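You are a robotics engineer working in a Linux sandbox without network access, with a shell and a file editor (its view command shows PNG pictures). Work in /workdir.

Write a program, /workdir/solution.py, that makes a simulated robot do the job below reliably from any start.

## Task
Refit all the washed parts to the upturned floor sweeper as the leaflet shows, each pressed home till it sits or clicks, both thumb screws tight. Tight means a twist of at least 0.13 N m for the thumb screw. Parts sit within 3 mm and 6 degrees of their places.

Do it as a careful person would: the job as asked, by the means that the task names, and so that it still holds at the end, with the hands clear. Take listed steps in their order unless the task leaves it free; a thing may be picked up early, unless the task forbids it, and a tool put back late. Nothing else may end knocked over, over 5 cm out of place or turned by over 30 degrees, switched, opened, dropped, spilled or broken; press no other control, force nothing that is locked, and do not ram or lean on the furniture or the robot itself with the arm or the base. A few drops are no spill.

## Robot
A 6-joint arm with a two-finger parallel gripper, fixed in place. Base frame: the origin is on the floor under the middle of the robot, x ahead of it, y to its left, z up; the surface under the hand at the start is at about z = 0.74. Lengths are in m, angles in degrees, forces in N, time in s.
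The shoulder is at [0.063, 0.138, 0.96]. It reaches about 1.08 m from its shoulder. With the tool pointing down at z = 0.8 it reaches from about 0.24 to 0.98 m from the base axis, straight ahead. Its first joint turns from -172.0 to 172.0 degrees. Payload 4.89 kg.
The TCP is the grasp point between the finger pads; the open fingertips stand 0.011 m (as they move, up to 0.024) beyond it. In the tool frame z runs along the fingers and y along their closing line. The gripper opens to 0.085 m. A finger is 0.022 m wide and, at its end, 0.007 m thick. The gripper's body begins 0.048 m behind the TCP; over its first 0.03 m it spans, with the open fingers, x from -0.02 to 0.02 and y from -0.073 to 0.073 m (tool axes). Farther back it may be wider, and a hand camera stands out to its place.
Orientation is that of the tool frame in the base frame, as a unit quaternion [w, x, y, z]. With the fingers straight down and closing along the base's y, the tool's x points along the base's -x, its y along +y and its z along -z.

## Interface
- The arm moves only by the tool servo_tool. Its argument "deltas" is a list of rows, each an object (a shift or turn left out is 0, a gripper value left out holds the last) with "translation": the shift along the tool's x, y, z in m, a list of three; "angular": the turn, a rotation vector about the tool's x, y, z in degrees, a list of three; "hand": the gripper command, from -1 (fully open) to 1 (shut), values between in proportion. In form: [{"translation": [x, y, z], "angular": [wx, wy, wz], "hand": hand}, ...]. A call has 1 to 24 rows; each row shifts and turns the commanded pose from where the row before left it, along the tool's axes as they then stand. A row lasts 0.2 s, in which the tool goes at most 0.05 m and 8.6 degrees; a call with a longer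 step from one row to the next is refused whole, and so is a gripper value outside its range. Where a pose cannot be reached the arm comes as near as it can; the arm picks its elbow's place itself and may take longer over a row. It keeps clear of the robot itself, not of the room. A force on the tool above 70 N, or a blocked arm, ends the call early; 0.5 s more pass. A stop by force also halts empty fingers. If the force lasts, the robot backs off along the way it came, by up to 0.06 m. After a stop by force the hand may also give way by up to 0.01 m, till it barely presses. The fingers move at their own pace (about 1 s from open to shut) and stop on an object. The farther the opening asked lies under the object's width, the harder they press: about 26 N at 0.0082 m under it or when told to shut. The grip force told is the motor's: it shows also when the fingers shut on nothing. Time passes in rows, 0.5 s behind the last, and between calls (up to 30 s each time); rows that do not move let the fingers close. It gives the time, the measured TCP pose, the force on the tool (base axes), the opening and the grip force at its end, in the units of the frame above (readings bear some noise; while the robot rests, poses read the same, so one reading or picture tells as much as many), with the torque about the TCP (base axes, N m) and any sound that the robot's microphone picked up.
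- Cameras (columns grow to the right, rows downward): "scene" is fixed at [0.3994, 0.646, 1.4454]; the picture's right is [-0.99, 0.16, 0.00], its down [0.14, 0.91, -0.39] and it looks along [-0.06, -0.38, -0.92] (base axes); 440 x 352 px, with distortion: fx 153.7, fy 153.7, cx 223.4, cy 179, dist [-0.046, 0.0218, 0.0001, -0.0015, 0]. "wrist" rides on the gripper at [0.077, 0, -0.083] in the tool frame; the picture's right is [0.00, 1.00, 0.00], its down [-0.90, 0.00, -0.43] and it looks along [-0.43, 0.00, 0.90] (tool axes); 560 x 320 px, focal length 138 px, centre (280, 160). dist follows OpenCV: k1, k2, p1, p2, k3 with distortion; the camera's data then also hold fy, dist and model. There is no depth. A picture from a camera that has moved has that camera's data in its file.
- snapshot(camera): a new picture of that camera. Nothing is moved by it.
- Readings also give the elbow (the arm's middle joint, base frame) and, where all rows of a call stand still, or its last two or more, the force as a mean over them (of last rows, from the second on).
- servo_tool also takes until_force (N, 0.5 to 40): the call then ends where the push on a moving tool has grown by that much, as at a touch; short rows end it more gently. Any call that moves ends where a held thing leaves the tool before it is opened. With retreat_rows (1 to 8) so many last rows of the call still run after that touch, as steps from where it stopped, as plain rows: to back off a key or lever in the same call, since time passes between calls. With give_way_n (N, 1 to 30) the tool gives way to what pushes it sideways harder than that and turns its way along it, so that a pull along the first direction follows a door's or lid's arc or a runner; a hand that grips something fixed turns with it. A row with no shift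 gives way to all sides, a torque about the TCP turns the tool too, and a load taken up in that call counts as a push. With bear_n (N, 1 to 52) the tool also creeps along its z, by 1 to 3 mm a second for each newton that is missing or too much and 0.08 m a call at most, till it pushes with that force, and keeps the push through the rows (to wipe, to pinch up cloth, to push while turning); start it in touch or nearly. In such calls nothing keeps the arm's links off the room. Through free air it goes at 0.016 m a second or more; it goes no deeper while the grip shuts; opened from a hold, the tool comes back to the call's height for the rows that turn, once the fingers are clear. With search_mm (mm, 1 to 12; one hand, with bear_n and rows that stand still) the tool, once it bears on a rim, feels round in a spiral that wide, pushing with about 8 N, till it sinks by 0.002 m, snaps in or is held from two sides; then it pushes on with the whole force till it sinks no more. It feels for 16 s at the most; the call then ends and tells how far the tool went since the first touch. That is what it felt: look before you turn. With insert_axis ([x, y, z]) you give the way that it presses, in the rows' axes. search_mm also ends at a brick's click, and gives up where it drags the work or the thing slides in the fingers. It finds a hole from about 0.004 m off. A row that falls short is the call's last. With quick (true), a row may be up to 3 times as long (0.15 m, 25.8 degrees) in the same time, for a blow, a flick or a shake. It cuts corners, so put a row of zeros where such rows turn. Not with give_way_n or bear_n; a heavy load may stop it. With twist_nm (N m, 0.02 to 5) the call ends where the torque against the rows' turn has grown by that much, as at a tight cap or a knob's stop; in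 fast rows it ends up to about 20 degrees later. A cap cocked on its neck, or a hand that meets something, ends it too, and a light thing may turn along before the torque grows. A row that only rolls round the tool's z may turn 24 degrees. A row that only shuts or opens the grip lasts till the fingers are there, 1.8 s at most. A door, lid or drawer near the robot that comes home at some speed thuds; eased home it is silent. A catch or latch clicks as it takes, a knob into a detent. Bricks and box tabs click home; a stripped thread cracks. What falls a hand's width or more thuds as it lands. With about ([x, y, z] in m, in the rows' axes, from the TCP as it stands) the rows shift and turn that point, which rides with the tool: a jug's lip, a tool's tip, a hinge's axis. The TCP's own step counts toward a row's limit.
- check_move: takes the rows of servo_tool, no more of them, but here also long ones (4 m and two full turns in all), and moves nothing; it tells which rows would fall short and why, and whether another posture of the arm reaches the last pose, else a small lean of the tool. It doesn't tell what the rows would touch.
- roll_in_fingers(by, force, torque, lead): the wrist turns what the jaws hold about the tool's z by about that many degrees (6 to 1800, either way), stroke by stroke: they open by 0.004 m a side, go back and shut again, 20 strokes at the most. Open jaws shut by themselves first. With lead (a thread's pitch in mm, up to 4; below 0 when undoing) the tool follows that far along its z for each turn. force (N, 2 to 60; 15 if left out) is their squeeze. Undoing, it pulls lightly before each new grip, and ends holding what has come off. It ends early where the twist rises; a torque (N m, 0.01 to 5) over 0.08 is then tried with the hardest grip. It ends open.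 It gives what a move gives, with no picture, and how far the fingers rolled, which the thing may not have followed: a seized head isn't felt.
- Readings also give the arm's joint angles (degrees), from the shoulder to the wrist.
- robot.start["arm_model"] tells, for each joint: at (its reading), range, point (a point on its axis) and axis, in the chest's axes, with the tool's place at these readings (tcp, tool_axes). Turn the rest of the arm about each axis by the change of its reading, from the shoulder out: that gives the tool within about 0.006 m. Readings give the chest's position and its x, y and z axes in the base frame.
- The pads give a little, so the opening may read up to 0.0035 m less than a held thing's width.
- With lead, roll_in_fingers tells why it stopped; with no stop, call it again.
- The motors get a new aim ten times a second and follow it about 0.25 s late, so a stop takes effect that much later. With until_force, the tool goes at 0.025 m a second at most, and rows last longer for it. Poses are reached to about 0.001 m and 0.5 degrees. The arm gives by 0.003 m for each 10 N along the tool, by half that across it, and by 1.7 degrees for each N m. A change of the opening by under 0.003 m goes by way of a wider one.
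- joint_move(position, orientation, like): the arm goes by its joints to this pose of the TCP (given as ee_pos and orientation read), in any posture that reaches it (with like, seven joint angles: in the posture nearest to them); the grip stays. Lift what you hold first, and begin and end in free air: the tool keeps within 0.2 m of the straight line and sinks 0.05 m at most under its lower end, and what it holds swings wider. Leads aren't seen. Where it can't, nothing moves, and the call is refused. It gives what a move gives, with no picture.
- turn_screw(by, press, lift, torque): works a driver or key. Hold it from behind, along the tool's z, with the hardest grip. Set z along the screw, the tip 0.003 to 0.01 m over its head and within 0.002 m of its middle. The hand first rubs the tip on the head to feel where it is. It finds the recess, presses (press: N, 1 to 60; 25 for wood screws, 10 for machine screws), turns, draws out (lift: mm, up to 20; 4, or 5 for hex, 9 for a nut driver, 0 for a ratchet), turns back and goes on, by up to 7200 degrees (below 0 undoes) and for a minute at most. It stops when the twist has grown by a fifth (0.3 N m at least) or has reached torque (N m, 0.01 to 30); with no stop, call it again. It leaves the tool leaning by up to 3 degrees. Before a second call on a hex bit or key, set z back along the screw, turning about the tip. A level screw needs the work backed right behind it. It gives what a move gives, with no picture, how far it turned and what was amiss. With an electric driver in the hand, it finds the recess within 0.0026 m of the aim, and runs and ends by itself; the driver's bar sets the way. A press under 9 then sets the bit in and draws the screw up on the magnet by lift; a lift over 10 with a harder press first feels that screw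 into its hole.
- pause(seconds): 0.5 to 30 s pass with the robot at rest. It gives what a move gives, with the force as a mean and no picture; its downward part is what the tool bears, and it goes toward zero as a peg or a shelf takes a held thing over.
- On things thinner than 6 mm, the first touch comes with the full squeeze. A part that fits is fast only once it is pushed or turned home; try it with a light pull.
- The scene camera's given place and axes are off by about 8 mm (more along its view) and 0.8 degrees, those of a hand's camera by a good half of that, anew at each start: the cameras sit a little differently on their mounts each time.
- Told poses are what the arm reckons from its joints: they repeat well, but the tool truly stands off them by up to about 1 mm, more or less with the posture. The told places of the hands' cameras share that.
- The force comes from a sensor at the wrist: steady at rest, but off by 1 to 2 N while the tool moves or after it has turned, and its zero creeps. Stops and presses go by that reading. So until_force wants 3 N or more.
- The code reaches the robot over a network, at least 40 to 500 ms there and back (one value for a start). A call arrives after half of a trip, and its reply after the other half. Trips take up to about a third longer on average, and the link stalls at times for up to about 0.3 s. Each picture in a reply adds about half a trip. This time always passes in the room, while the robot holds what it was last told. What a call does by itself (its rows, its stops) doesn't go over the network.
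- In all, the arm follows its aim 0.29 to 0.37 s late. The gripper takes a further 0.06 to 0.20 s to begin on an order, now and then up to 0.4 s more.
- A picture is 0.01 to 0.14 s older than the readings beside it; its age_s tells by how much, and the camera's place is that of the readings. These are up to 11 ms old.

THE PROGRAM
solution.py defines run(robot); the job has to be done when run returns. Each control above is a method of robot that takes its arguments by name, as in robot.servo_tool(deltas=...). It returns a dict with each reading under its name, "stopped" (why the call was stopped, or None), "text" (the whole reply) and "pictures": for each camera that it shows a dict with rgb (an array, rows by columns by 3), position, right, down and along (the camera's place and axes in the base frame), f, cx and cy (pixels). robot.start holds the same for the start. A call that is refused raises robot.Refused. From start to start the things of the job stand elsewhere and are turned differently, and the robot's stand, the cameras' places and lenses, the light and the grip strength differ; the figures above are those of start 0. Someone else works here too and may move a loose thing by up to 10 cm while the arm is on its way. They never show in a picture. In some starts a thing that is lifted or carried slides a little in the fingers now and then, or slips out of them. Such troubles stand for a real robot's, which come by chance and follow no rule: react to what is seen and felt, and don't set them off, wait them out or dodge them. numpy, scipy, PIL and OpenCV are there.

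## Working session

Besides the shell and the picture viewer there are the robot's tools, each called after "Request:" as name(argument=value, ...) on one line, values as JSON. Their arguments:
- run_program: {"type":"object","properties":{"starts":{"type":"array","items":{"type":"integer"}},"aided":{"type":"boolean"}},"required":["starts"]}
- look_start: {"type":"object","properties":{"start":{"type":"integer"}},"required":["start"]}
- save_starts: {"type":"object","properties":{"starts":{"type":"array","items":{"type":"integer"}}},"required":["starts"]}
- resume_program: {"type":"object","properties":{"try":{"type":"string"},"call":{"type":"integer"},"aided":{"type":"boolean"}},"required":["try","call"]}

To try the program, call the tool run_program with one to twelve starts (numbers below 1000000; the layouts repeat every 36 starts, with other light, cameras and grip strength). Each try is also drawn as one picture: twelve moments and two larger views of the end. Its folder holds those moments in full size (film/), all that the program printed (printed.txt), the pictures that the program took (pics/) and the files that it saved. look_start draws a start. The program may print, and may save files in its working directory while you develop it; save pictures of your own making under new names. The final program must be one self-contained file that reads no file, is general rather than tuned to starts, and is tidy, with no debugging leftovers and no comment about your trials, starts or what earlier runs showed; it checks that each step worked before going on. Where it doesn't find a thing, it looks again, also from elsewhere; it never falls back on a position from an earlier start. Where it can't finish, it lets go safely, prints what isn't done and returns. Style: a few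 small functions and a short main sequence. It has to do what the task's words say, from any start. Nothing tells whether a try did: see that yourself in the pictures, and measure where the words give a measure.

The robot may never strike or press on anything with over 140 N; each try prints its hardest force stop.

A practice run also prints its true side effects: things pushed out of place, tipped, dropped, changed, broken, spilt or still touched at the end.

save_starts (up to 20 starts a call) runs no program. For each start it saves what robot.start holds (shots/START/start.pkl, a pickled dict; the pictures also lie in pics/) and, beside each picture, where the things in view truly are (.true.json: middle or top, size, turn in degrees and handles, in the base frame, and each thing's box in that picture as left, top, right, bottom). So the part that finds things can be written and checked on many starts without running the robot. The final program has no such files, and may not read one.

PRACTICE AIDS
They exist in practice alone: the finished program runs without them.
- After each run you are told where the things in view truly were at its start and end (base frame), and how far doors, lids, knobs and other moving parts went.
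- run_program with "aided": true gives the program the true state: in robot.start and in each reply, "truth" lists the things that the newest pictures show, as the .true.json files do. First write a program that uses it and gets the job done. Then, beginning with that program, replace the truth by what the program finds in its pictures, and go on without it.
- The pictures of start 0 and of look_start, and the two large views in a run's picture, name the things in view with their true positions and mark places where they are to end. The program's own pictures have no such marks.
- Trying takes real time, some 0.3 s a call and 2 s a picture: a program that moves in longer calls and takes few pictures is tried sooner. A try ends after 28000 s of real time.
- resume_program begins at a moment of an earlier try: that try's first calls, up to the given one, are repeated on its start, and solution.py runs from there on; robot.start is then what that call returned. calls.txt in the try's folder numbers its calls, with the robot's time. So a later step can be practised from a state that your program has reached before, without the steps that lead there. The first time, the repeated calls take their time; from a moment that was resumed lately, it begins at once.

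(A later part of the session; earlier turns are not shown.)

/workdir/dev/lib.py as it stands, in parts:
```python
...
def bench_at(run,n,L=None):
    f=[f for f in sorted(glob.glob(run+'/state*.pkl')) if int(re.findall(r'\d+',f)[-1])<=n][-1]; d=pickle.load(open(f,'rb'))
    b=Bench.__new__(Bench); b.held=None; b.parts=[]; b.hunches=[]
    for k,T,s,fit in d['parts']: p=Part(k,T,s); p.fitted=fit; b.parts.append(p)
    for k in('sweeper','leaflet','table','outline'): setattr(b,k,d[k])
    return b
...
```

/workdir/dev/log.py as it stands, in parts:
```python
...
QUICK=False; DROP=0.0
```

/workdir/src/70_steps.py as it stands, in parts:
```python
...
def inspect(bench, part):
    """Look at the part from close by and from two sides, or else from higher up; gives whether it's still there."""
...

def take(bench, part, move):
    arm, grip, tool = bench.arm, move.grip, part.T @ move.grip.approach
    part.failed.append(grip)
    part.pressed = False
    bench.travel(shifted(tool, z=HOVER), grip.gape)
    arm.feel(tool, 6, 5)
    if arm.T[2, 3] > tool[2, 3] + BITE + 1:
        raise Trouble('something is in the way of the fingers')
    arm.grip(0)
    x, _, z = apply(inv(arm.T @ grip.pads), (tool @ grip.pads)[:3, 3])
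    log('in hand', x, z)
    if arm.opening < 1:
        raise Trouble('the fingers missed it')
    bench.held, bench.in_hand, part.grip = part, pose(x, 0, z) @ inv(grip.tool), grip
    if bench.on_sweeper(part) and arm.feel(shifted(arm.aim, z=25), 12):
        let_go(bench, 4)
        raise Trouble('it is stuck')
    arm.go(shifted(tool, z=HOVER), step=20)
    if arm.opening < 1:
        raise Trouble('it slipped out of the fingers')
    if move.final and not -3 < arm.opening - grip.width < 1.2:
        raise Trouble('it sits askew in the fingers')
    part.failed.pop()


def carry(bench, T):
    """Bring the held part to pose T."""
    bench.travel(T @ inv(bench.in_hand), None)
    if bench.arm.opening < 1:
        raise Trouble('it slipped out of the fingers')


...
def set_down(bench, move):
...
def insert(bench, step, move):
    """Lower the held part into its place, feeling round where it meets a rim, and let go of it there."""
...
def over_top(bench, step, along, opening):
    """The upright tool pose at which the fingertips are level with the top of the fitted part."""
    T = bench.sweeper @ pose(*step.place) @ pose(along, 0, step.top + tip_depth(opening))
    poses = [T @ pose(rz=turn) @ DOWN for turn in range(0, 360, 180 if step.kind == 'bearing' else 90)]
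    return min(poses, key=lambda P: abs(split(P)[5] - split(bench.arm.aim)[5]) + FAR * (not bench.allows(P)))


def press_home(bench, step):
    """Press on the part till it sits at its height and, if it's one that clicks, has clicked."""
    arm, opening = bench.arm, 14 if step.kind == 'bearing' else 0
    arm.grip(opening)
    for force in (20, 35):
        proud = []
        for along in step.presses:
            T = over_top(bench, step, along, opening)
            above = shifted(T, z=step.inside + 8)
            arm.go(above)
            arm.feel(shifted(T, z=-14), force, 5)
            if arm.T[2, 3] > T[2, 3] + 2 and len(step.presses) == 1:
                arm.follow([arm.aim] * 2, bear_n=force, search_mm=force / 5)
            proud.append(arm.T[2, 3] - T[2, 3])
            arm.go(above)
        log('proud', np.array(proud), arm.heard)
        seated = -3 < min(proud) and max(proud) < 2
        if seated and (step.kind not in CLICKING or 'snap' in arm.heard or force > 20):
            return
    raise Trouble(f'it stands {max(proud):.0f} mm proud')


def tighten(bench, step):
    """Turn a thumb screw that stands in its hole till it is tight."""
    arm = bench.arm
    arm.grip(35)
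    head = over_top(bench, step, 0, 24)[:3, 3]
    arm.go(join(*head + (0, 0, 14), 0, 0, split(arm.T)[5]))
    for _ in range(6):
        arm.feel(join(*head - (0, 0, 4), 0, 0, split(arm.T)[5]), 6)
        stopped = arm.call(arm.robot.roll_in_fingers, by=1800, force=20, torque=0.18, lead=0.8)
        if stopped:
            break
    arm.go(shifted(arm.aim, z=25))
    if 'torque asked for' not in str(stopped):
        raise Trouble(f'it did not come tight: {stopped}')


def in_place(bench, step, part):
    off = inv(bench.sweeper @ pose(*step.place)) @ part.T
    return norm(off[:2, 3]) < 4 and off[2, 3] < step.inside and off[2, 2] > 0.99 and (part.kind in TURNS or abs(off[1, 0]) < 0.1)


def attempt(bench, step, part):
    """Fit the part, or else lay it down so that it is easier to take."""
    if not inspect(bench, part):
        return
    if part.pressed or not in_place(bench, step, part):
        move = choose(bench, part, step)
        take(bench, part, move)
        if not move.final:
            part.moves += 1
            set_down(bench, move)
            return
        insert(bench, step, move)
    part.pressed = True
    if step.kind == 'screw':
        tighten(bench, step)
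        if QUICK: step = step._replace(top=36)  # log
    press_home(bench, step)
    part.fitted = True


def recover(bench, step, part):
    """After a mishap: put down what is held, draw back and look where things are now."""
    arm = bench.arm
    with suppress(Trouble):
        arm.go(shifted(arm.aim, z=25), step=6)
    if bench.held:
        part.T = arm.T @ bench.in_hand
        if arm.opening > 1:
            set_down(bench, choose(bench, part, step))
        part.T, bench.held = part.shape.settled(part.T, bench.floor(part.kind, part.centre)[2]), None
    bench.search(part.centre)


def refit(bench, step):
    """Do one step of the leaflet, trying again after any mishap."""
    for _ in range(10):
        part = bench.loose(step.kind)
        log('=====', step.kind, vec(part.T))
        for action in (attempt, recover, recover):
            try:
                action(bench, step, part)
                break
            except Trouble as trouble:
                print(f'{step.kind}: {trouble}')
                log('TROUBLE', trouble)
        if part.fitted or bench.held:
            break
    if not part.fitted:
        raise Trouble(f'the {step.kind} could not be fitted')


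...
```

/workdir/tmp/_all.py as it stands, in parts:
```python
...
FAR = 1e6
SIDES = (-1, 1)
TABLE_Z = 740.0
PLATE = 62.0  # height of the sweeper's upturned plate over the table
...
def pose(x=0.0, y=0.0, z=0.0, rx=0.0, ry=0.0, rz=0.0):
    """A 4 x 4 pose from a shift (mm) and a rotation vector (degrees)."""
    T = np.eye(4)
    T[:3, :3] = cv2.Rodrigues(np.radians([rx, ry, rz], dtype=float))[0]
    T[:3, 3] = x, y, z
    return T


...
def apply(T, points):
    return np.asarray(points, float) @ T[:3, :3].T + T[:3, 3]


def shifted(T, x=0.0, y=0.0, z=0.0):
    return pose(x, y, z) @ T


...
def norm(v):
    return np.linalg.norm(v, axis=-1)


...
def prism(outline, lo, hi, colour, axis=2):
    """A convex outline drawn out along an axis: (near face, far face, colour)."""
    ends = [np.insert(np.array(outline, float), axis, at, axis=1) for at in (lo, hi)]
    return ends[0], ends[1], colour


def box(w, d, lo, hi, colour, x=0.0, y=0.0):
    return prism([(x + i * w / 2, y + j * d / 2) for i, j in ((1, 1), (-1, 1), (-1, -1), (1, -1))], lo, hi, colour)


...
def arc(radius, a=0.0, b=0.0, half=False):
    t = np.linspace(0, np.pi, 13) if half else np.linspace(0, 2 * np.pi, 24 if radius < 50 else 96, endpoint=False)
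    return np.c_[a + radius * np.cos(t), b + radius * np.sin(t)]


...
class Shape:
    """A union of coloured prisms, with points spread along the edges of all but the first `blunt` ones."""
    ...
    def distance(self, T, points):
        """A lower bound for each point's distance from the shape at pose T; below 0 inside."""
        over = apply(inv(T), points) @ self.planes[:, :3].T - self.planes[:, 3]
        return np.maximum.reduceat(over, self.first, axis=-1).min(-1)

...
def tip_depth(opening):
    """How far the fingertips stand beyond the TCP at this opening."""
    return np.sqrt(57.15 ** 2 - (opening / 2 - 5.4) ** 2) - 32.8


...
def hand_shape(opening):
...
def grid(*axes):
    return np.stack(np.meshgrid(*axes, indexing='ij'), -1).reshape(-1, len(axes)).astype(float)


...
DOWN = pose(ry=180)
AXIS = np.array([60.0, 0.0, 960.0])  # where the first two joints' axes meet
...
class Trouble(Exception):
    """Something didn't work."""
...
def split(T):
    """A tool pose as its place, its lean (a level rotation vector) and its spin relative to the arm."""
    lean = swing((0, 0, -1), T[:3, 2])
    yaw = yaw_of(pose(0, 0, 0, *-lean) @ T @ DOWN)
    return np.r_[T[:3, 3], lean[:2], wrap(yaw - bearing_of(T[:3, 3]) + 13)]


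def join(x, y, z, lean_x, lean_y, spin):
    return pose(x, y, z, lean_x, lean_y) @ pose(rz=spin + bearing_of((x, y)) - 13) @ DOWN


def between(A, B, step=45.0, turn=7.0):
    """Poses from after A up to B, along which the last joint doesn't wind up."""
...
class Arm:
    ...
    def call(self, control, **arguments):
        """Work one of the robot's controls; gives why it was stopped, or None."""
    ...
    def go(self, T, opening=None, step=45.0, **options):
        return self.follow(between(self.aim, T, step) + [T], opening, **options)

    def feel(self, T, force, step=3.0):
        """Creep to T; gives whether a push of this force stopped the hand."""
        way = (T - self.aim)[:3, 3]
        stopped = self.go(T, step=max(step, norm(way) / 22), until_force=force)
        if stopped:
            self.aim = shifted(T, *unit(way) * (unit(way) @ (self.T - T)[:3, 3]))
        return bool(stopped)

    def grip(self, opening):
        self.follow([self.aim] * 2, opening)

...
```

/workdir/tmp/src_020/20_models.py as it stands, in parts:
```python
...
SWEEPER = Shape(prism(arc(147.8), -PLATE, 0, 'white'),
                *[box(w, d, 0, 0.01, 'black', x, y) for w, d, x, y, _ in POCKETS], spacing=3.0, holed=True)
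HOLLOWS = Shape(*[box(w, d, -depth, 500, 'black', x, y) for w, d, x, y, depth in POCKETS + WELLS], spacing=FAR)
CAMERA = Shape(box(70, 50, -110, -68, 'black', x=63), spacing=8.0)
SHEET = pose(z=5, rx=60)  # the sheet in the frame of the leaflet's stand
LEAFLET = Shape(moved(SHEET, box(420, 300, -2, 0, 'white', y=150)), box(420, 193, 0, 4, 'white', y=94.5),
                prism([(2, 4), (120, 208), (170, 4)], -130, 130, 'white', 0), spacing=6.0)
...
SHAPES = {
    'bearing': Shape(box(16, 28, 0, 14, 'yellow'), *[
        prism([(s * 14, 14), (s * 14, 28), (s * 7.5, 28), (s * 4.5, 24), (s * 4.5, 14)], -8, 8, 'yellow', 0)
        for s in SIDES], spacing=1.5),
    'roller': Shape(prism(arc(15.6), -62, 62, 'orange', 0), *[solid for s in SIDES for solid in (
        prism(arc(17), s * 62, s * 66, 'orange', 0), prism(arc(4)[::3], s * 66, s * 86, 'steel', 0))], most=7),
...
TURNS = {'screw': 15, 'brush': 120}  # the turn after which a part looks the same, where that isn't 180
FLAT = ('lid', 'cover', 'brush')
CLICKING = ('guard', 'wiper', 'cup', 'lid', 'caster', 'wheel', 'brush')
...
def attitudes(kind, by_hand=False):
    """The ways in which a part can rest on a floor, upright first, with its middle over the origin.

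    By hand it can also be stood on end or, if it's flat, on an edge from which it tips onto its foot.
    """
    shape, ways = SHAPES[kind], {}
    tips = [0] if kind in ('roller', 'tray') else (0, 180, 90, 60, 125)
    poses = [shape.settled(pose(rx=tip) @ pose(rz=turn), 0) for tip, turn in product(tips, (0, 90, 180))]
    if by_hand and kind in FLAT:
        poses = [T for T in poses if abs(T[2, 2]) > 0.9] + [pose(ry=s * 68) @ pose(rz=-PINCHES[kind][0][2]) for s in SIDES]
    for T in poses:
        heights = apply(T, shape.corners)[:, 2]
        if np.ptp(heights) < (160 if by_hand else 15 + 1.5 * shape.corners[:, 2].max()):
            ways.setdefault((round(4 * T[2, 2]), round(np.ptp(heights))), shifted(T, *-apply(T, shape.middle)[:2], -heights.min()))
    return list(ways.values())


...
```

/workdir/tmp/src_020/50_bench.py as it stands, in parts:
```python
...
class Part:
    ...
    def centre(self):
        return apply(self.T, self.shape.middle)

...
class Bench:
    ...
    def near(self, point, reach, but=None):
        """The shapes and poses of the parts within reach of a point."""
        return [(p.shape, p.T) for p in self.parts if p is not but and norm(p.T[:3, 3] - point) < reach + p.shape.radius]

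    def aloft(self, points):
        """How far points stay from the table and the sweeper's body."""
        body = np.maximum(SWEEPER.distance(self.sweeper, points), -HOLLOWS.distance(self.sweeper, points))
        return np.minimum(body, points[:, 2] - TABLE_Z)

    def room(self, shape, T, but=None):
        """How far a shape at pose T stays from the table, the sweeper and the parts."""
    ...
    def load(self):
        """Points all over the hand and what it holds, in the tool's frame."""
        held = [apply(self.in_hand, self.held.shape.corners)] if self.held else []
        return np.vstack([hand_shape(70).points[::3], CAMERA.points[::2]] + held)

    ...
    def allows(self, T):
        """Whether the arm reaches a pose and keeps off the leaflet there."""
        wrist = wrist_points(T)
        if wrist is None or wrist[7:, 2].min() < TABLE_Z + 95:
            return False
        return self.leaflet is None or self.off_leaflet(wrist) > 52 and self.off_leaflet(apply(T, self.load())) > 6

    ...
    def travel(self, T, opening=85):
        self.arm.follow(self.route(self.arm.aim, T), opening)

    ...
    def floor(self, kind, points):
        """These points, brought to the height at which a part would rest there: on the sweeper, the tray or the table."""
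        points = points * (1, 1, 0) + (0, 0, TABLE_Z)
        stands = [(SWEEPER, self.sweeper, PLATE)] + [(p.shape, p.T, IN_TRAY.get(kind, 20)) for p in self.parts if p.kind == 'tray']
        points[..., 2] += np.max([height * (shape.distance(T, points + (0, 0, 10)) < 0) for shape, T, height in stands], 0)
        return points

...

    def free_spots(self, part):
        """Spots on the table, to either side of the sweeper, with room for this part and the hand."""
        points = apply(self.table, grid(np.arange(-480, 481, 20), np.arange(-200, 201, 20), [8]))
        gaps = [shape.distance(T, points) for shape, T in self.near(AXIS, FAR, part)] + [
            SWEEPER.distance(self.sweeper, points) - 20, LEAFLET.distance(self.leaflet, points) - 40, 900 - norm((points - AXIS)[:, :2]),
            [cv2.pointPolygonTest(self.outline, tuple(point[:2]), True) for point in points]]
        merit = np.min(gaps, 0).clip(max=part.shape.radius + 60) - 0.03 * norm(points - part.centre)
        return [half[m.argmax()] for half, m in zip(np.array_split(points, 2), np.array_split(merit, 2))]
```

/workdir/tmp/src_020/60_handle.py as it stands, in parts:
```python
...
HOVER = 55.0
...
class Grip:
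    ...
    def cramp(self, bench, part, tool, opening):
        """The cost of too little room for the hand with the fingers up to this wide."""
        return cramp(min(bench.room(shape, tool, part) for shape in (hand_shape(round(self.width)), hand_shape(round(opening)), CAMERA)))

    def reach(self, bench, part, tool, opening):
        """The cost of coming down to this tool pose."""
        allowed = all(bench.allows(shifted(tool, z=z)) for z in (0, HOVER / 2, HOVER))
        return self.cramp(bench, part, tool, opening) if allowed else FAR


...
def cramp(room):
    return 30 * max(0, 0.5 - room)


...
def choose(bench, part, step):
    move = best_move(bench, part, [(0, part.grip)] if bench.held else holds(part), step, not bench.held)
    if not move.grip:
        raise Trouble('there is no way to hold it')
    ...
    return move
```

```bash
cd /workdir && for r in runs/020_*; do ./lg $r | awk '/^=====/{if(s)print s; s=""} /roll_/{sub(/.*} p \[/,""); gsub(/[\[\]]/,""); n=$0; sub(/.*rolled: /,"",n); sub(/\.0,.*/,"",n); s=s" | "$3" F"$7" "n}' ; done | paste - - ; grep -h "torque asked" runs/020_start9/log.txt | cut -c100-; ./trb 020_start33 7 4 0;  ./trb 020_start33 5 3 0; ./lg runs/020_start46 | awk '/^ #429/,/^ #438/' | cut -c1-120; ./sm 020_start46 brush | tail -5
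```

```text
 | 843. F-1.1 1000 | 842.5 F-0.4 900 | 844.4 F1. 256	 | 844.1 F-1.1 1010 | 844.3 F-0.5 900 | 844.3 F1. 256
 | 843.2 F-1. 1050 | 845.3 F0.2 900 | 844.2 F1.1 279	 | 843.9 F-2.4 1060 | 843. F0.7 900 | 844.4 F1.3 202
 | 843.5 F-0.2 1060 | 845. F-0.1 900 | 845.1 F-0.2 204	 | 844.5 F0.7 1070 | 845.3 F0. 900 | 845.5 F-0.9 204
 | 843.1 F-1.8 980 | 842.8 F0.1 910 | 844.8 F2.1 277	 | 843.1 F-2.2 1000 | 843.6 F0.1 900 | 843.7 F1.8 277
 | 842.4 F-6.4 1060 | 843.6 F1.2 900 | 844.4 F3. 199	 | 843.7 F-6.8 1080 | 843.2 F-0.3 900 | 845.3 F4.9 250
 | 842.5 F6.7 1070 | 842.9 F0.2 900 | 844.1 F-6. 203	 | 842.5 F7.5 1080 | 843.2 F0.1 900 | 844. F-6.1 202
 | 844. F-3.9 1010 | 844. F0.1 900 | 845.7 F5.1 251	 | 843. F-4. 1020 | 844.3 F-0.4 900 | 848.8 F7.7 251
 | 845. F0. 0	 | 842.8 F-0.8 1060 | 843.3 F0.4 900 | 844.5 F0.4 200
 | 842.6 F-1. 1070 | 842.8 F-0.3 910 | 845.3 F0.2 200	 | 842.9 F-6.4 1070 | 843.5 F0.6 900 | 844.7 F4.9 201
 | 843.3 F-6.5 1090 | 843.4 F0.1 900 | 845.1 F5.2 181	 | 844.4 F-0.2 970 | 843.1 F-0.2 900 | 844.6 F-1. 307
 | 842.4 F3. 1130 | 843.2 F-0.1 900 | 844.9 F-1.3 126	 | 844.1 F4. 1140 | 844.3 F-0.8 900 | 845. F-1.7 128
 | 842.6 F3.5 1140 | 843.7 F-0.2 900 | 845. F-1.5 128	
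 -2.4 -1.7] w 35.2 g 0.2 the twist at the wrist rose to the torque asked for {'fingers rolled': 128.0, 'strokes': 3}
 -3.2 -1.5] w 35.2 g 0.0 the twist at the wrist rose to the torque asked for {'fingers rolled': 128.0, 'strokes': 3}
grip brush 82.34 True [-0. -11. 27.71 7.85 -7.85 89.75] [84. -106. 0. 0. 0. -0.]
 #522 24 p [250.3 680.5 865.6] F [-3.6 1.2 1.] w 33.1 
 #523 15 p [252.8 677.1 827.] F [-2.7 0.2 0.1] w 33.1 
 #524 13 {uf6} p [252.7 677.3 783.] F [-0.1 0. -0.4] w 33.1 STOP12 
TROUBLE something is in the way of the fingers
grip cover 0.02 True [-0. 0. 24.73 0. -0. 0.] [0. -62. 0. -0. -0. -0.]
 #314 6 p [155.3 664.8 819.2] F [-1.6 2.7 2.7] w 55.0 
 #315 12 {uf6} p [155.6 664.8 773.9] F [-0.1 0. 0.9] w 55.4 STOP12 
TROUBLE something is in the way of the fingers
 #429 servo 11 p [1002.9 312.3 820.4] F [-1.1 2.5 2.7] w 33.2 g 0.1 
 #430 servo 12 {until_force: 6} p [1003. 312.5 765.9] F [0.1 0. 0.2] w 33.2 g 0.2 
 #431 servo 2 p [1003.1 312.2 766.4] F [-0.1 -0.3 2.1] w 24.0 g 21.7 
in hand 0.4 0.86
 #432 servo 4 p [1002.7 312.1 820.1] F [0.2 -0.2 -0.6] w 24.0 g 21.9 
 #433 servo 16 p [812.1 205.6 790.2] F [-0.2 -1. 1.2] w 9.6 g 5.9 
 #434 servo 12 {until_force: 4} p [811.9 204.5 793.5] F [0.6 -0.4 0.7] w 2.4 g 16.1 STOP2 
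 #435 servo 2 p [812.2 205.7 793.5] F [0.3 -0.3 0.2] w 34.0 g 0.0 
 #436 servo 3 p [811.9 205.6 848.1] F [0.6 0.1 0.2] w 34.0 g 0.1 
===== brush [828.79 208.96 740. 0. 0. 44.97]
 #437 servo 24 p [828.2 209.1 854.7] F [1.2 -2.4 -2.8] w 85.2 g 0.1 
 #438 snap t=1058
#497 recheck 0.5 [-2.0 0.3 0 0 0 12.8] TRUE [0.2 -6.6 12.] yaw -17.8 tilt 69 foot -91
#497 grip 0.0 True [6.6 3.8 28. 0 0 30] [84. -106. 0 0 0 0]
#503 slid [0.3 0.2 0 0 0 0.0] TRUE [-2.4 -8.6 12.8] yaw -17.0 tilt 60 foot -1
#514 proud [-0.3] 
#517 proud [-0.9] 
```

```bash
cd /workdir && cat > tmp/e.py <<'P'
from dev.sub import *
sub('20_models.py',"""HOLLOWS = """,'''BODY = Shape(prism(arc(150), -PLATE, 0, 'white'), *[box(6, 6, 0, 10, 'white', s * 84, -106) for s in SIDES], spacing=FAR)
HOLLOWS = ''')
sub('20_models.py',"""CAMERA = Shape(box(70, 50, -110, -68, 'black', x=63), spacing=8.0)""","""WRIST = Shape(box(70, 50, -110, -68, 'black', x=63), prism(arc(44)[::2], -190, -90, 'black'), spacing=8.0)  # with its camera""")
sub('50_bench.py',"CAMERA.points","WRIST.points"); sub('60_handle.py',"CAMERA)","WRIST)")
sub('50_bench.py',"body = np.maximum(SWEEPER.distance","body = np.maximum(BODY.distance")
sub('20_models.py',"FLAT = ('lid', 'cover', 'brush')","FLAT = ('lid', 'cover')")
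sub('20_models.py',"else 15 + 1.5 *","else 21 + 1.5 *")
between('50_bench.py',"    def free_spots(","        merit =",'''    def freedom(self, part, points):
        """How far these spots on the table are from all other things, from the table's edge and from the end of easy reach."""
        points = points * (1, 1, 0) + (0, 0, TABLE_Z + 8)
        return np.min([shape.distance(T, points) for shape, T in self.near(AXIS, FAR, part)] + [
            BODY.distance(self.sweeper, points) - 20, LEAFLET.distance(self.leaflet, points) - 40, 900 - norm((points - AXIS)[:, :2]),
            [cv2.pointPolygonTest(self.outline, tuple(point[:2]), True) for point in points]], 0)

    def free_spots(self, part):
        """Spots on the table, to either side of the sweeper, with room for this part and the hand."""
        points = apply(self.table, grid(np.arange(-480, 481, 20), np.arange(-200, 201, 20), [0]))
''')
sub('50_bench.py',"merit = np.min(gaps, 0).clip","merit = self.freedom(part, points).clip")
sub('70_steps.py',"""    bench.travel(shifted(tool, z=HOVER), grip.gape)
    arm.feel(tool, 6, 5)""","""    bench.travel(shifted(tool, z=HOVER + 40 * bool(grip.cramp(bench, part, shifted(tool, z=HOVER - 15), 85))), grip.gape)
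    arm.feel(tool, 6, 5)""")
sub('70_steps.py',"""    if arm.opening < 1:
        raise Trouble('it slipped out of the fingers')
    if move.final""","""    check_hold(bench)
    if move.final""")
sub('70_steps.py',"""    if bench.arm.opening < 1:
        raise Trouble('it slipped out of the fingers')
""","""    check_hold(bench)
""")
sub('70_steps.py',"""def take(""","""def drag(bench, part):
    \"\"\"Draw a part that the hand can't get round into the open, with the shut fingertips on its top.\"\"\"
    arm, ways = bench.arm, np.insert(arc(48), 2, 0, axis=1)
    way, top = ways[bench.freedom(part, part.centre + ways).argmax()], apply(part.T, part.shape.corners)[:, 2].max()
    tools = [join(*(part.centre + by * way)[:2], top + tip_depth(0), 0, 0, spin) for by in (0, 0.1, 0.2) for spin in range(-120, 121, 15)]
    tool = max(tools, key=lambda T: min(bench.room(hand_shape(0), T, part), 4) - FAR * (not bench.allows(T)))
    part.failed.clear()
    bench.travel(shifted(tool, z=PLATE), 0)
    arm.feel(shifted(tool, z=-10), 4, 5)
    arm.go(shifted(arm.aim, *way), step=3, bear_n=5)
    arm.go(shifted(arm.aim, z=HOVER))
    part.T = shifted(part.T, *way / 2)


def check_hold(bench):
    if bench.arm.opening < bench.held.grip.width / 2:
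        raise Trouble('it slipped out of the fingers')


def take(""")
sub('70_steps.py','''def press_home(bench, step):
    """Press on the part till it sits at its height and, if it's one that clicks, has clicked."""''','''def press_home(bench, step, click):
    """Press on the part till it sits at its height and, if a click is due, has clicked."""''')
sub('70_steps.py',"""(step.kind not in CLICKING or 'snap' in arm.heard or force > 20):
            return
    raise Trouble(f'it stands {max(proud):.0f} mm proud')""","""('snap' in arm.heard or not click):
            return
    raise Trouble('it did not click' if seated else f'it stands {max(proud):.0f} mm proud')""")
between('70_steps.py',"    arm.grip(35)\n","def in_place",'''    head = over_top(bench, step, 0, 24)[:3, 3]
    arm.go(join(*head + (0, 0, 14), 0, 0, split(arm.T)[5]), 35)
    for _ in range(7):
        arm.feel(join(*head - (0, 0, 4.5), 0, 0, split(arm.T)[5]), 6)
        stopped = arm.call(arm.robot.roll_in_fingers, by=1800, force=20, torque=0.18, lead=0.8)
        if stopped:
            arm.go(shifted(arm.aim, z=20), 35)
            if 'torque asked for' in stopped:
                return
    raise Trouble('it did not come tight')


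''')
between('70_steps.py',"def attempt(","def recover(",'''def bring(bench, step, part):
    """Put the part in its place, or else lay it so that it is easier to take; gives whether it got to its place."""
    on_table = bench.floor(part.kind, part.centre)[2] == TABLE_Z
    if len(part.failed) > 1 and on_table and bench.freedom(part, part.centre[None])[0] < 50:
        drag(bench, part)
        return False
    move = choose(bench, part, step)
    take(bench, part, move)
    if move.final:
        insert(bench, step, move)
    else:
        part.moves += 1
        set_down(bench, move)
    return move.final


def attempt(bench, step, part):
    """Look at the part, bring it to its place unless it is there, and make it fast."""
    if not inspect(bench, part):
        return
    there = in_place(bench, step, part) and not part.pressed
    if there or bring(bench, step, part):
        part.pressed = True
        if step.kind == 'screw':
            tighten(bench, step)
            if QUICK: step = step._replace(top=36)  # log
        press_home(bench, step, step.kind in CLICKING and not there)
        part.fitted = True


''')
sub('70_steps.py',"for _ in range(10):\n        part = bench.loose","for _ in range(14):\n        part = bench.loose")
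P
./py tmp/e.py; cat > tmp/w.py <<'P'
from dev.lib import *
for k in SHAPES:
    if k!='tray': print(k,[(float(round(T[2,2],1)),round(np.ptp(apply(T,SHAPES[k].corners)[:,2]))) for T in attitudes(k)],len(attitudes(k,True)))
run='runs/020_start33'; b=bench_at(run,524); w=[p for p in b.parts if p.kind=='brush' and not p.fitted][0]; w.T=pickle.load(open(run+'/close536.pkl','rb'))['T']
T=w.T@pose(0,-11,27.71,7.85,-7.85,89.75)@DOWN
print(split(T),[(b.room(WRIST,shifted(T,z=z),w),b.room(hand_shape(33),shifted(T,z=z),w),hand_shape(33).distance(shifted(T,z=z),apply(w.T,w.shape.points)).min()) for z in (0,11)])
P
./py tmp/w.py; bash build.sh dev/log.py; ls dev
```

```text
bearing [(1.0, 28), (-1.0, 28), (0.0, 28), (0.0, 16)] 4
roller [(1.0, 34)] 1
guard [(1.0, 26), (-1.0, 26)] 3
wiper [(1.0, 26), (-1.0, 26), (-0.2, 14)] 4
cup [(1.0, 44), (-1.0, 44), (0.0, 50)] 4
battery [(1.0, 37), (-1.0, 37), (0.0, 37), (0.0, 68)] 4
filter [(1.0, 35), (-1.0, 35), (0.0, 42), (0.0, 49), (-0.6, 45), (-0.8, 46)] 6
lid [(1.0, 13), (-1.0, 13)] 3
cover [(1.0, 15), (-1.0, 15)] 3
screw [(1.0, 32), (-1.0, 32), (-0.0, 24), (0.4, 26)] 4
caster [(1.0, 42), (-0.4, 37), (0.0, 30)] 3
wheel [(1.0, 58), (-1.0, 62), (0.0, 75), (0.0, 31), (-0.7, 76)] 5
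brush [(1.0, 22), (-1.0, 22), (0.4, 50)] 3
[ 253.91  677.03  771.45   39.42   39.38 -106.05] [(np.float64(3.2937386238353383), np.float64(9.257887756556784), np.float64(2.8064277545520326)), (np.float64(9.600496384664098), np.float64(10.433491825627158), np.float64(5.500198808995378))]
base0.py
bodycal.py
lib.py
log.py
mfit.py
sfm.py
stat.py
sub.py
survey.py
t1.py
t_att.py
t_close.py
t_col.py
t_cup.py
t_cup2.py
t_hand.py
t_hand2.py
t_out.py
t_plan.py
t_right.py
t_slide.py
t_survey.py
t_track.py
t_x.py
upset.py
vw.py
x1.py
```

```bash
cd /workdir && ls && ls runs | tail -30 && cat build.sh && wc -l src/* solution.py
```

```text
build.sh
dev
lg
pics
py
runs
shots
show
sm
solution.py
src
start0
tmp
trb
two
017_start28
017_start5
017_start7
017_start8
018_start10
018_start6
019_start11
019_start14
019_start17
019_start2
019_start21
019_start25
019_start29
019_start3
019_start35
019_start4
019_start8
019_start9
020_start26
020_start27
020_start32
020_start33
020_start34
020_start42
020_start46
020_start48
020_start51
020_start52
020_start54
020_start9
#!/bin/bash
# usage: build.sh [extra dev files]
cd /workdir; python3 - "$@" <<'P'
import glob,sys
open('solution.py','w').write('\n\n\n'.join(open(f).read().strip('\n') for f in sorted(glob.glob('src/*.py'))+sys.argv[1:])+'\n')
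P
python3 -c "import ast;ast.parse(open('/workdir/solution.py').read())"
    30 src/00_head.py
   146 src/10_geometry.py
   109 src/20_models.py
   166 src/30_vision.py
   158 src/35_find.py
   111 src/40_arm.py
   253 src/50_bench.py
   136 src/60_handle.py
   279 src/70_steps.py
  1447 solution.py
  2835 total
```

```bash
cd /workdir && cat src/00_head.py src/10_geometry.py src/20_models.py
```

```text
"""Refit the washed parts to the upturned floor sweeper, in the leaflet's order.

Lengths are in mm, angles in degrees, forces in N; poses are 4 x 4 matrices in the base frame.
"""
from collections import namedtuple
from contextlib import suppress
from functools import lru_cache
from itertools import product, takewhile

import cv2
import numpy as np
from scipy.optimize import least_squares
from scipy.spatial import ConvexHull, cKDTree
from scipy.spatial.transform import Rotation

FAR = 1e6
SIDES = (-1, 1)
TABLE_Z = 740.0
PLATE = 62.0  # height of the sweeper's upturned plate over the table
RAMPS = {  # each colour from shade to full light
    'wood': [(14, 9, 4), (40, 30, 17), (110, 87, 59), (200, 165, 120), (205, 185, 155)],
    'steel': [(0, 0, 0), (62, 60, 60), (72, 68, 62), (252, 248, 244)],
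    'red': [(30, 1, 0), (90, 11, 7), (160, 46, 40), (220, 72, 66), (246, 126, 117)],
    'orange': [(30, 7, 2), (110, 45, 15), (205, 113, 48), (248, 152, 70)],
    'yellow': [(38, 23, 1), (110, 77, 13), (205, 175, 72), (250, 222, 96)],
    'green': [(5, 18, 2), (29, 69, 22), (57, 109, 52), (108, 202, 109)],
    'teal': [(2, 16, 16), (23, 67, 66), (50, 110, 110), (80, 190, 190), (170, 230, 230)],
    'blue': [(3, 6, 18), (14, 33, 68), (50, 92, 165), (126, 160, 215)],
}
COLOURS = list(RAMPS) + ['black', 'white']  # the dark and the light end of steel
# ---------------------------------------------------------------- poses

def pose(x=0.0, y=0.0, z=0.0, rx=0.0, ry=0.0, rz=0.0):
    """A 4 x 4 pose from a shift (mm) and a rotation vector (degrees)."""
    T = np.eye(4)
    T[:3, :3] = cv2.Rodrigues(np.radians([rx, ry, rz], dtype=float))[0]
    T[:3, 3] = x, y, z
    return T


def inv(T):
    return np.linalg.inv(T)


def apply(T, points):
    return np.asarray(points, float) @ T[:3, :3].T + T[:3, 3]


def shifted(T, x=0.0, y=0.0, z=0.0):
    return pose(x, y, z) @ T


def swing(a, b):
    """The rotation vector of the least turn from direction a to direction b."""
    axis = np.cross(a, b)
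    return unit(axis) * np.degrees(np.arctan2(norm(axis), np.dot(a, b)))


def turn_of(T):
    return Rotation.from_matrix(T[:3, :3]).as_rotvec(degrees=True)


def yaw_of(T):
    return np.degrees(np.arctan2(T[1, 0], T[0, 0]))


def wrap(angle, period=360.0):
    return (angle + period / 2) % period - period / 2


def norm(v):
    return np.linalg.norm(v, axis=-1)


def unit(v):
    return v / np.maximum(norm(v), 1e-12)[..., None]


# ---------------------------------------------------------------- shapes

def prism(outline, lo, hi, colour, axis=2):
    """A convex outline drawn out along an axis: (near face, far face, colour)."""
    ends = [np.insert(np.array(outline, float), axis, at, axis=1) for at in (lo, hi)]
    return ends[0], ends[1], colour


def box(w, d, lo, hi, colour, x=0.0, y=0.0):
    return prism([(x + i * w / 2, y + j * d / 2) for i, j in ((1, 1), (-1, 1), (-1, -1), (1, -1))], lo, hi, colour)


def block(w, d, lo, hi, cut, colour):
    """A box with its upright edges cut off."""
    half = [(w / 2, cut - d / 2), (w / 2, d / 2 - cut), (w / 2 - cut, d / 2), (cut - w / 2, d / 2)]
    return prism(half + [(-x, -y) for x, y in half], lo, hi, colour)


def arc(radius, a=0.0, b=0.0, half=False):
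    t = np.linspace(0, np.pi, 13) if half else np.linspace(0, 2 * np.pi, 24 if radius < 50 else 96, endpoint=False)
    return np.c_[a + radius * np.cos(t), b + radius * np.sin(t)]


def moved(T, solid):
    return apply(T, solid[0]), apply(T, solid[1]), solid[2]


class Shape:
    """A union of coloured prisms, with points spread along the edges of all but the first `blunt` ones."""

    def __init__(self, *solids, spacing=2.0, most=99, blunt=0, holed=False):
        self.prisms, self.holed = solids, holed
        self.solids = [np.vstack(s[:2]) for s in solids]
        self.corners = np.vstack(self.solids)
        self.colours = np.array([COLOURS.index(s[2]) for s in solids])
        self.middle = np.average([s.mean(0) for s in self.solids], 0, [ConvexHull(s).volume for s in self.solids])
        self.radius, self.reach = norm(self.corners).max(), norm(self.corners - self.middle).max()
        planes, self.first, edges = [], [], []
        for near, far, _ in solids:
            up = unit(far[0] - near[0])
            sides = unit(np.cross(np.roll(near, -1, 0) - near, up))
            sides *= np.sign(sides[0] @ (near[0] - near.mean(0)))
            self.first.append(len(planes))
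            planes += [(*n, n @ p) for n, p in [(-up, near[0]), (up, far[0]), *zip(sides, near)]]
            for i, side in enumerate(sides):
                j = (i + 1) % len(sides)
                for a, b, other in ((near[i], near[j], -up), (far[i], far[j], up), (near[i], far[i], sides[i - 1])):
                    count = min(max(1, int(norm(b - a) / spacing) - 1), most) * (len(self.first) > blunt)
                    edges += [(a + (b - a) * (k + 1) / (count + 1), unit(b - a), side, other) for k in range(count)]
        self.planes = np.array(planes)
        self.points, self.tangents, self.face_a, self.face_b = np.array(edges).transpose(1, 0, 2)

    def cast(self, T, rays):
        """Depth, colour and face at which camera rays meet the shape, whose pose before the camera is T."""
        normals = self.planes[:, :3] @ T[:3, :3].T
        slope = rays @ normals.T + 1e-12
        depth = (self.planes[:, 3] + normals @ T[:3, 3]) / slope
        enter = np.maximum.reduceat(np.where(slope < 0, depth, 0), self.first, axis=1)
        leave = np.minimum.reduceat(np.where(slope > 0, depth, FAR), self.first, axis=1)
        hit = np.where(enter < leave, enter, FAR)
        nearest = hit.min(1)
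        faces = self.planes[(depth == nearest[:, None]).argmax(1), :3]
        return nearest, np.where(nearest < FAR, self.colours[hit.argmin(1)], -1), faces

    def screen(self, T, rays):
        """The depth beyond which the shape hides things; the black of a holed shape hides nothing."""
        depth, colours, _ = self.cast(T, rays)
        return np.where(self.holed & (colours == COLOURS.index('black')), FAR, depth)

    def distance(self, T, points):
        """A lower bound for each point's distance from the shape at pose T; below 0 inside."""
        over = apply(inv(T), points) @ self.planes[:, :3].T - self.planes[:, 3]
        return np.maximum.reduceat(over, self.first, axis=-1).min(-1)

    def settled(self, T, floor):
        """The pose in which the shape comes to rest on a level floor when it is let go at T."""
        faces, down = ConvexHull(self.corners - self.middle).equations, -T[2, :3]
        for _ in range(4):
            down = faces[(faces[:, :3] @ down / faces[:, 3]).argmin(), :3]
        centre = apply(T, self.middle)
        T = pose(*centre, *swing(T[:3, :3] @ down, (0, 0, -1))) @ pose(*-centre) @ T
        return shifted(T, z=floor - apply(T, self.corners)[:, 2].min())


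def tip_depth(opening):
    """How far the fingertips stand beyond the TCP at this opening."""
    return np.sqrt(57.15 ** 2 - (opening / 2 - 5.4) ** 2) - 32.8


@lru_cache(maxsize=None)
def hand_shape(opening):
    tip, half = tip_depth(opening), opening / 2
    finger = [(half, tip), (half + 7, tip), (half + 15, tip - 17), (half + 15, tip - 38), (half, tip - 38)]
    knuckle = [(half, tip - 17), (half + 15, tip - 17), (half + 35, tip - 38), (half, tip - 44)]
    link = [(half + 35, tip - 38), (75, -70), (0, -70), (half - 2, tip - 44)]
    return Shape(box(76, 150, -90, -46, 'black'), *[
        prism([(s * y, z) for y, z in outline], -width / 2, width / 2, 'black', 0)
        for s in SIDES for outline, width in ((finger, 22), (knuckle, 27), (link, 40))], spacing=6.0)
# ---------------------------------------------------------------- the things of the job

POCKETS = [  # width, length, x, y, depth
    (111, 51, 0, 102, 32), (119, 13, 0, 63, 9), (178, 60, 0, 16, 18), (32, 76, 118, 16, 28), (32, 76, -118, 16, 28),
    (69, 38, 0, -62, 25), (31, 31, 0, -121, 14), (6, 6, 64, -62, 20), (6, 6, -64, -62, 20)]
WELLS = [(136, 44, 0, 16, 40), (17, 29, 79.5, 16, 30), (17, 29, -79.5, 16, 30)]
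SWEEPER = Shape(prism(arc(147.8), -PLATE, 0, 'white'),
                *[box(w, d, 0, 0.01, 'black', x, y) for w, d, x, y, _ in POCKETS], spacing=3.0, holed=True)
BODY = Shape(prism(arc(150), -PLATE, 0, 'white'), *[box(6, 6, 0, 10, 'white', s * 84, -106) for s in SIDES], spacing=FAR)
HOLLOWS = Shape(*[box(w, d, -depth, 500, 'black', x, y) for w, d, x, y, depth in POCKETS + WELLS], spacing=FAR)
WRIST = Shape(box(70, 50, -110, -68, 'black', x=63), prism(arc(44)[::2], -190, -90, 'black'), spacing=8.0)  # with its camera
SHEET = pose(z=5, rx=60)  # the sheet in the frame of the leaflet's stand
LEAFLET = Shape(moved(SHEET, box(420, 300, -2, 0, 'white', y=150)), box(420, 193, 0, 4, 'white', y=94.5),
                prism([(2, 4), (120, 208), (170, 4)], -130, 130, 'white', 0), spacing=6.0)
LEAFLET_PICTURES = [(u, v, 31) for u in (-161, -80, 0, 81, 161) for v in (128, 216)] + [
    (-161, 43, 31), (-40, 49, 40), (120, 45, 34)]

SHAPES = {
    'bearing': Shape(box(16, 28, 0, 14, 'yellow'), *[
        prism([(s * 14, 14), (s * 14, 28), (s * 7.5, 28), (s * 4.5, 24), (s * 4.5, 14)], -8, 8, 'yellow', 0)
        for s in SIDES], spacing=1.5),
    'roller': Shape(prism(arc(15.6), -62, 62, 'orange', 0), *[solid for s in SIDES for solid in (
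        prism(arc(17), s * 62, s * 66, 'orange', 0), prism(arc(4)[::3], s * 66, s * 86, 'steel', 0))], most=7),
    'guard': Shape(*[solid for s in SIDES for solid in (
        box(192, 14.5, 8, 12, 'black', y=s * 28.75), box(27, 43, 8, 12, 'black', x=s * 82.5),
        box(177, 8, 0, 8, 'black', y=s * 25.5), box(19.5, 43, 0, 8, 'black', x=s * 78.75),
        box(12, 24, 12, 26, 'orange', x=s * 82))], spacing=3.0),
    'wiper': Shape(box(118, 12, 0, 9, 'white'), box(114, 4, 9, 26, 'white')),
    'cup': Shape(box(3, 44, 3, 30, 'teal'), box(104, 44, 0, 3, 'wood'), *[solid for s in SIDES for solid in (
        box(110, 3, 0, 44, 'teal', y=s * 23.5), box(3, 44, 0, 44, 'teal', x=s * 53.5))], spacing=3.0),
    'battery': Shape(block(68, 37, 0, 37, 2.5, 'green'), box(56, 26, 37, 37.01, 'white')),
    'filter': Shape(box(48.6, 42, 0, 19, 'yellow'), box(42.6, 36, 19, 19.01, 'white'), box(12, 18, 19.01, 35, 'yellow')),
    'lid': Shape(box(110, 50, 5, 13, 'teal'), box(103, 43, 0, 5, 'teal')),
    'cover': Shape(box(76, 45, 0, 15, 'black'), *[solid for s in SIDES for solid in (
        box(36, 22, 0, 4, 'black', x=s * 56), prism(arc(4, s * 64), 4, 4.01, 'wood'))]),
    'screw': Shape(prism(arc(11.9), 20, 32, 'red'), prism(arc(6.5)[::2], 13, 20, 'red'), prism(arc(2.5)[::3], 0, 13, 'steel')),
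    'caster': Shape(block(30, 30, 0, 25, 1.6, 'white'), prism(arc(12.2, 0, 30), -7, 7, 'black', 0),
                    prism(arc(7.4, 0, 30), -7.2, 7.2, 'white', 0), spacing=1.5),
    'wheel': Shape(box(31, 75, 0, 30, 'blue'), prism(arc(28, 0, 30, True), -9, 9, 'black', 0),
                   prism(arc(18.4, 0, 30, True), -9.2, 9.2, 'white', 0)),
    'brush': Shape(prism(arc(11), 0, 16, 'green'), *[
        moved(pose(rz=a) @ pose(z=7.3, ry=-22), solid) for a in (30, 150, 270) for solid in (
            box(12, 4, -2, 2, 'green', x=15), prism([(21, -1.8), (37, -3.5), (37, 3.5), (21, 1.8)], -0.6, 0.6, 'black'))]),
    'tray': Shape(box(200, 88, 0, 20, 'white'), box(172, 46, 20, 20.01, 'wood', y=19.5), spacing=3.0),
}
SURE = {'brush': 0.5, 'filter': 0.55, 'screw': 0.55, 'cup': 0.6, 'wiper': 0.75}  # scores from which a find counts, where that isn't 0.7
IN_TRAY = {'roller': 5.3, 'screw': 4, 'tray': 0}  # how high things lie in the roller's tray, where that isn't its top

PINCHES = {  # where the pads take each kind of part, the best first: sideways offset, height, turn about z, width
    'bearing': [(3.5, 24.5, 0, 28), (-3.5, 24.5, 0, 28), (0, 14, 0, 28), (0, 10, 90, 16)],
    'roller': [(0, 1, 0, 34)],
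    'guard': [(0, 11.5, 0, 72), (40, 11.5, 0, 72), (-40, 11.5, 0, 72)],
    'wiper': [(0, 19, 0, 4), (0, 6, 0, 12)],
    'cup': [(0, 38, 0, 50), (0, 22, 0, 50), (0, 10, 0, 50)],
    'battery': [(0, 30, 0, 37), (0, 30, 90, 68), (0, 18, 0, 37), (0, 18, 90, 68)],
    'filter': [(0, 28, 90, 12), (0, 28, 0, 18), (0, 12, 0, 42), (0, 12, 90, 48.6)],
    'lid': [(0, 10, 0, 50), (0, 0.5, 0, 50)],
    'cover': [(0, 8, 0, 45), (0, 11.5, 90, 76), (0, 2.5, 0, 45)],
    'screw': [(0, 26.5, turn + 7.5, 24) for turn in range(0, 180, 15)],
    'caster': [(0, 20, 90, 30), (0, 20, 0, 30)],
    'wheel': [(0, 25, 90, 31), (0, 24, 0, 75)],
    'brush': [(7.7, 9, turn, 23.5) for turn in (30, 150, 270)],
}
TURNS = {'screw': 15, 'brush': 120}  # the turn after which a part looks the same, where that isn't 180
FLAT = ('lid', 'cover')
CLICKING = ('guard', 'wiper', 'cup', 'lid', 'caster', 'wheel', 'brush')

# A step gives the part's place on the plate; the heights over that place at which the part first meets the sweeper (entry)
# and is safely guided (inside); and how high (top) and where along its length (presses) it is pressed.
Step = namedtuple('Step', 'kind place entry inside top presses')
STEPS = [  # in the leaflet's order
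    *[Step('bearing', (s * 79.5, 16, -30), 30, 8, 28.3, [-s * 3.5]) for s in SIDES],
    Step('roller', (0, 16, -12), 29, 9, 16.6, [0]),
    Step('guard', (0, 16, -8), 8, 5, 26, [-82, 82]),
    Step('wiper', (0, 63, -8), 8, 5, 26, [0]),
    Step('cup', (0, 102, -32), 32, 26, 30, [0]),
    Step('battery', (0, -62, -26), 26, 20, 37, [0]),
    *[Step('filter', (s * 26.6, 102, -28), 40, 15, 35, [0]) for s in SIDES],
    Step('lid', (0, 102, 8), 5, 2.8, 13.3, [0]),
    Step('cover', (0, -62, 0), 11, 6, 15, [0]),
    *[Step('screw', (s * 64, -62, -9), 13, 7.3, 32, [0]) for s in SIDES],
    Step('caster', (0, -121, -12), 12, 8, 42.8, [0]),
    *[Step('wheel', (s * 118, 16, -28), 28, 22, 59, [0]) for s in SIDES],
    *[Step('brush', (s * 84, -106, 0), 10, 6, 16.2, [0]) for s in SIDES]]


@lru_cache(maxsize=None)
def attitudes(kind, by_hand=False):
    """The ways in which a part can rest on a floor, upright first, with its middle over the origin.

    By hand it can also be stood on end or, if it's flat, on an edge from which it tips onto its foot.
    """
    shape, ways = SHAPES[kind], {}
    tips = [0] if kind in ('roller', 'tray') else (0, 180, 90, 60, 125)
    poses = [shape.settled(pose(rx=tip) @ pose(rz=turn), 0) for tip, turn in product(tips, (0, 90, 180))]
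    if by_hand and kind in FLAT:
        poses = [T for T in poses if abs(T[2, 2]) > 0.9] + [pose(ry=s * 68) @ pose(rz=-PINCHES[kind][0][2]) for s in SIDES]
    for T in poses:
        heights = apply(T, shape.corners)[:, 2]
        if np.ptp(heights) < (160 if by_hand else 21 + 1.5 * shape.corners[:, 2].max()):
            ways.setdefault((round(4 * T[2, 2]), round(np.ptp(heights))), shifted(T, *-apply(T, shape.middle)[:2], -heights.min()))
    return list(ways.values())


@lru_cache(maxsize=1)
def assembly(count):
    """The sweeper as it looks after so many steps. Its rounded rim gives no sharp edge."""
    parts = [moved(pose(*step.place), solid) for step in STEPS[:count] for solid in SHAPES[step.kind].prisms]
    return Shape(*SWEEPER.prisms, *parts, spacing=3.0, most=16, blunt=1)
```

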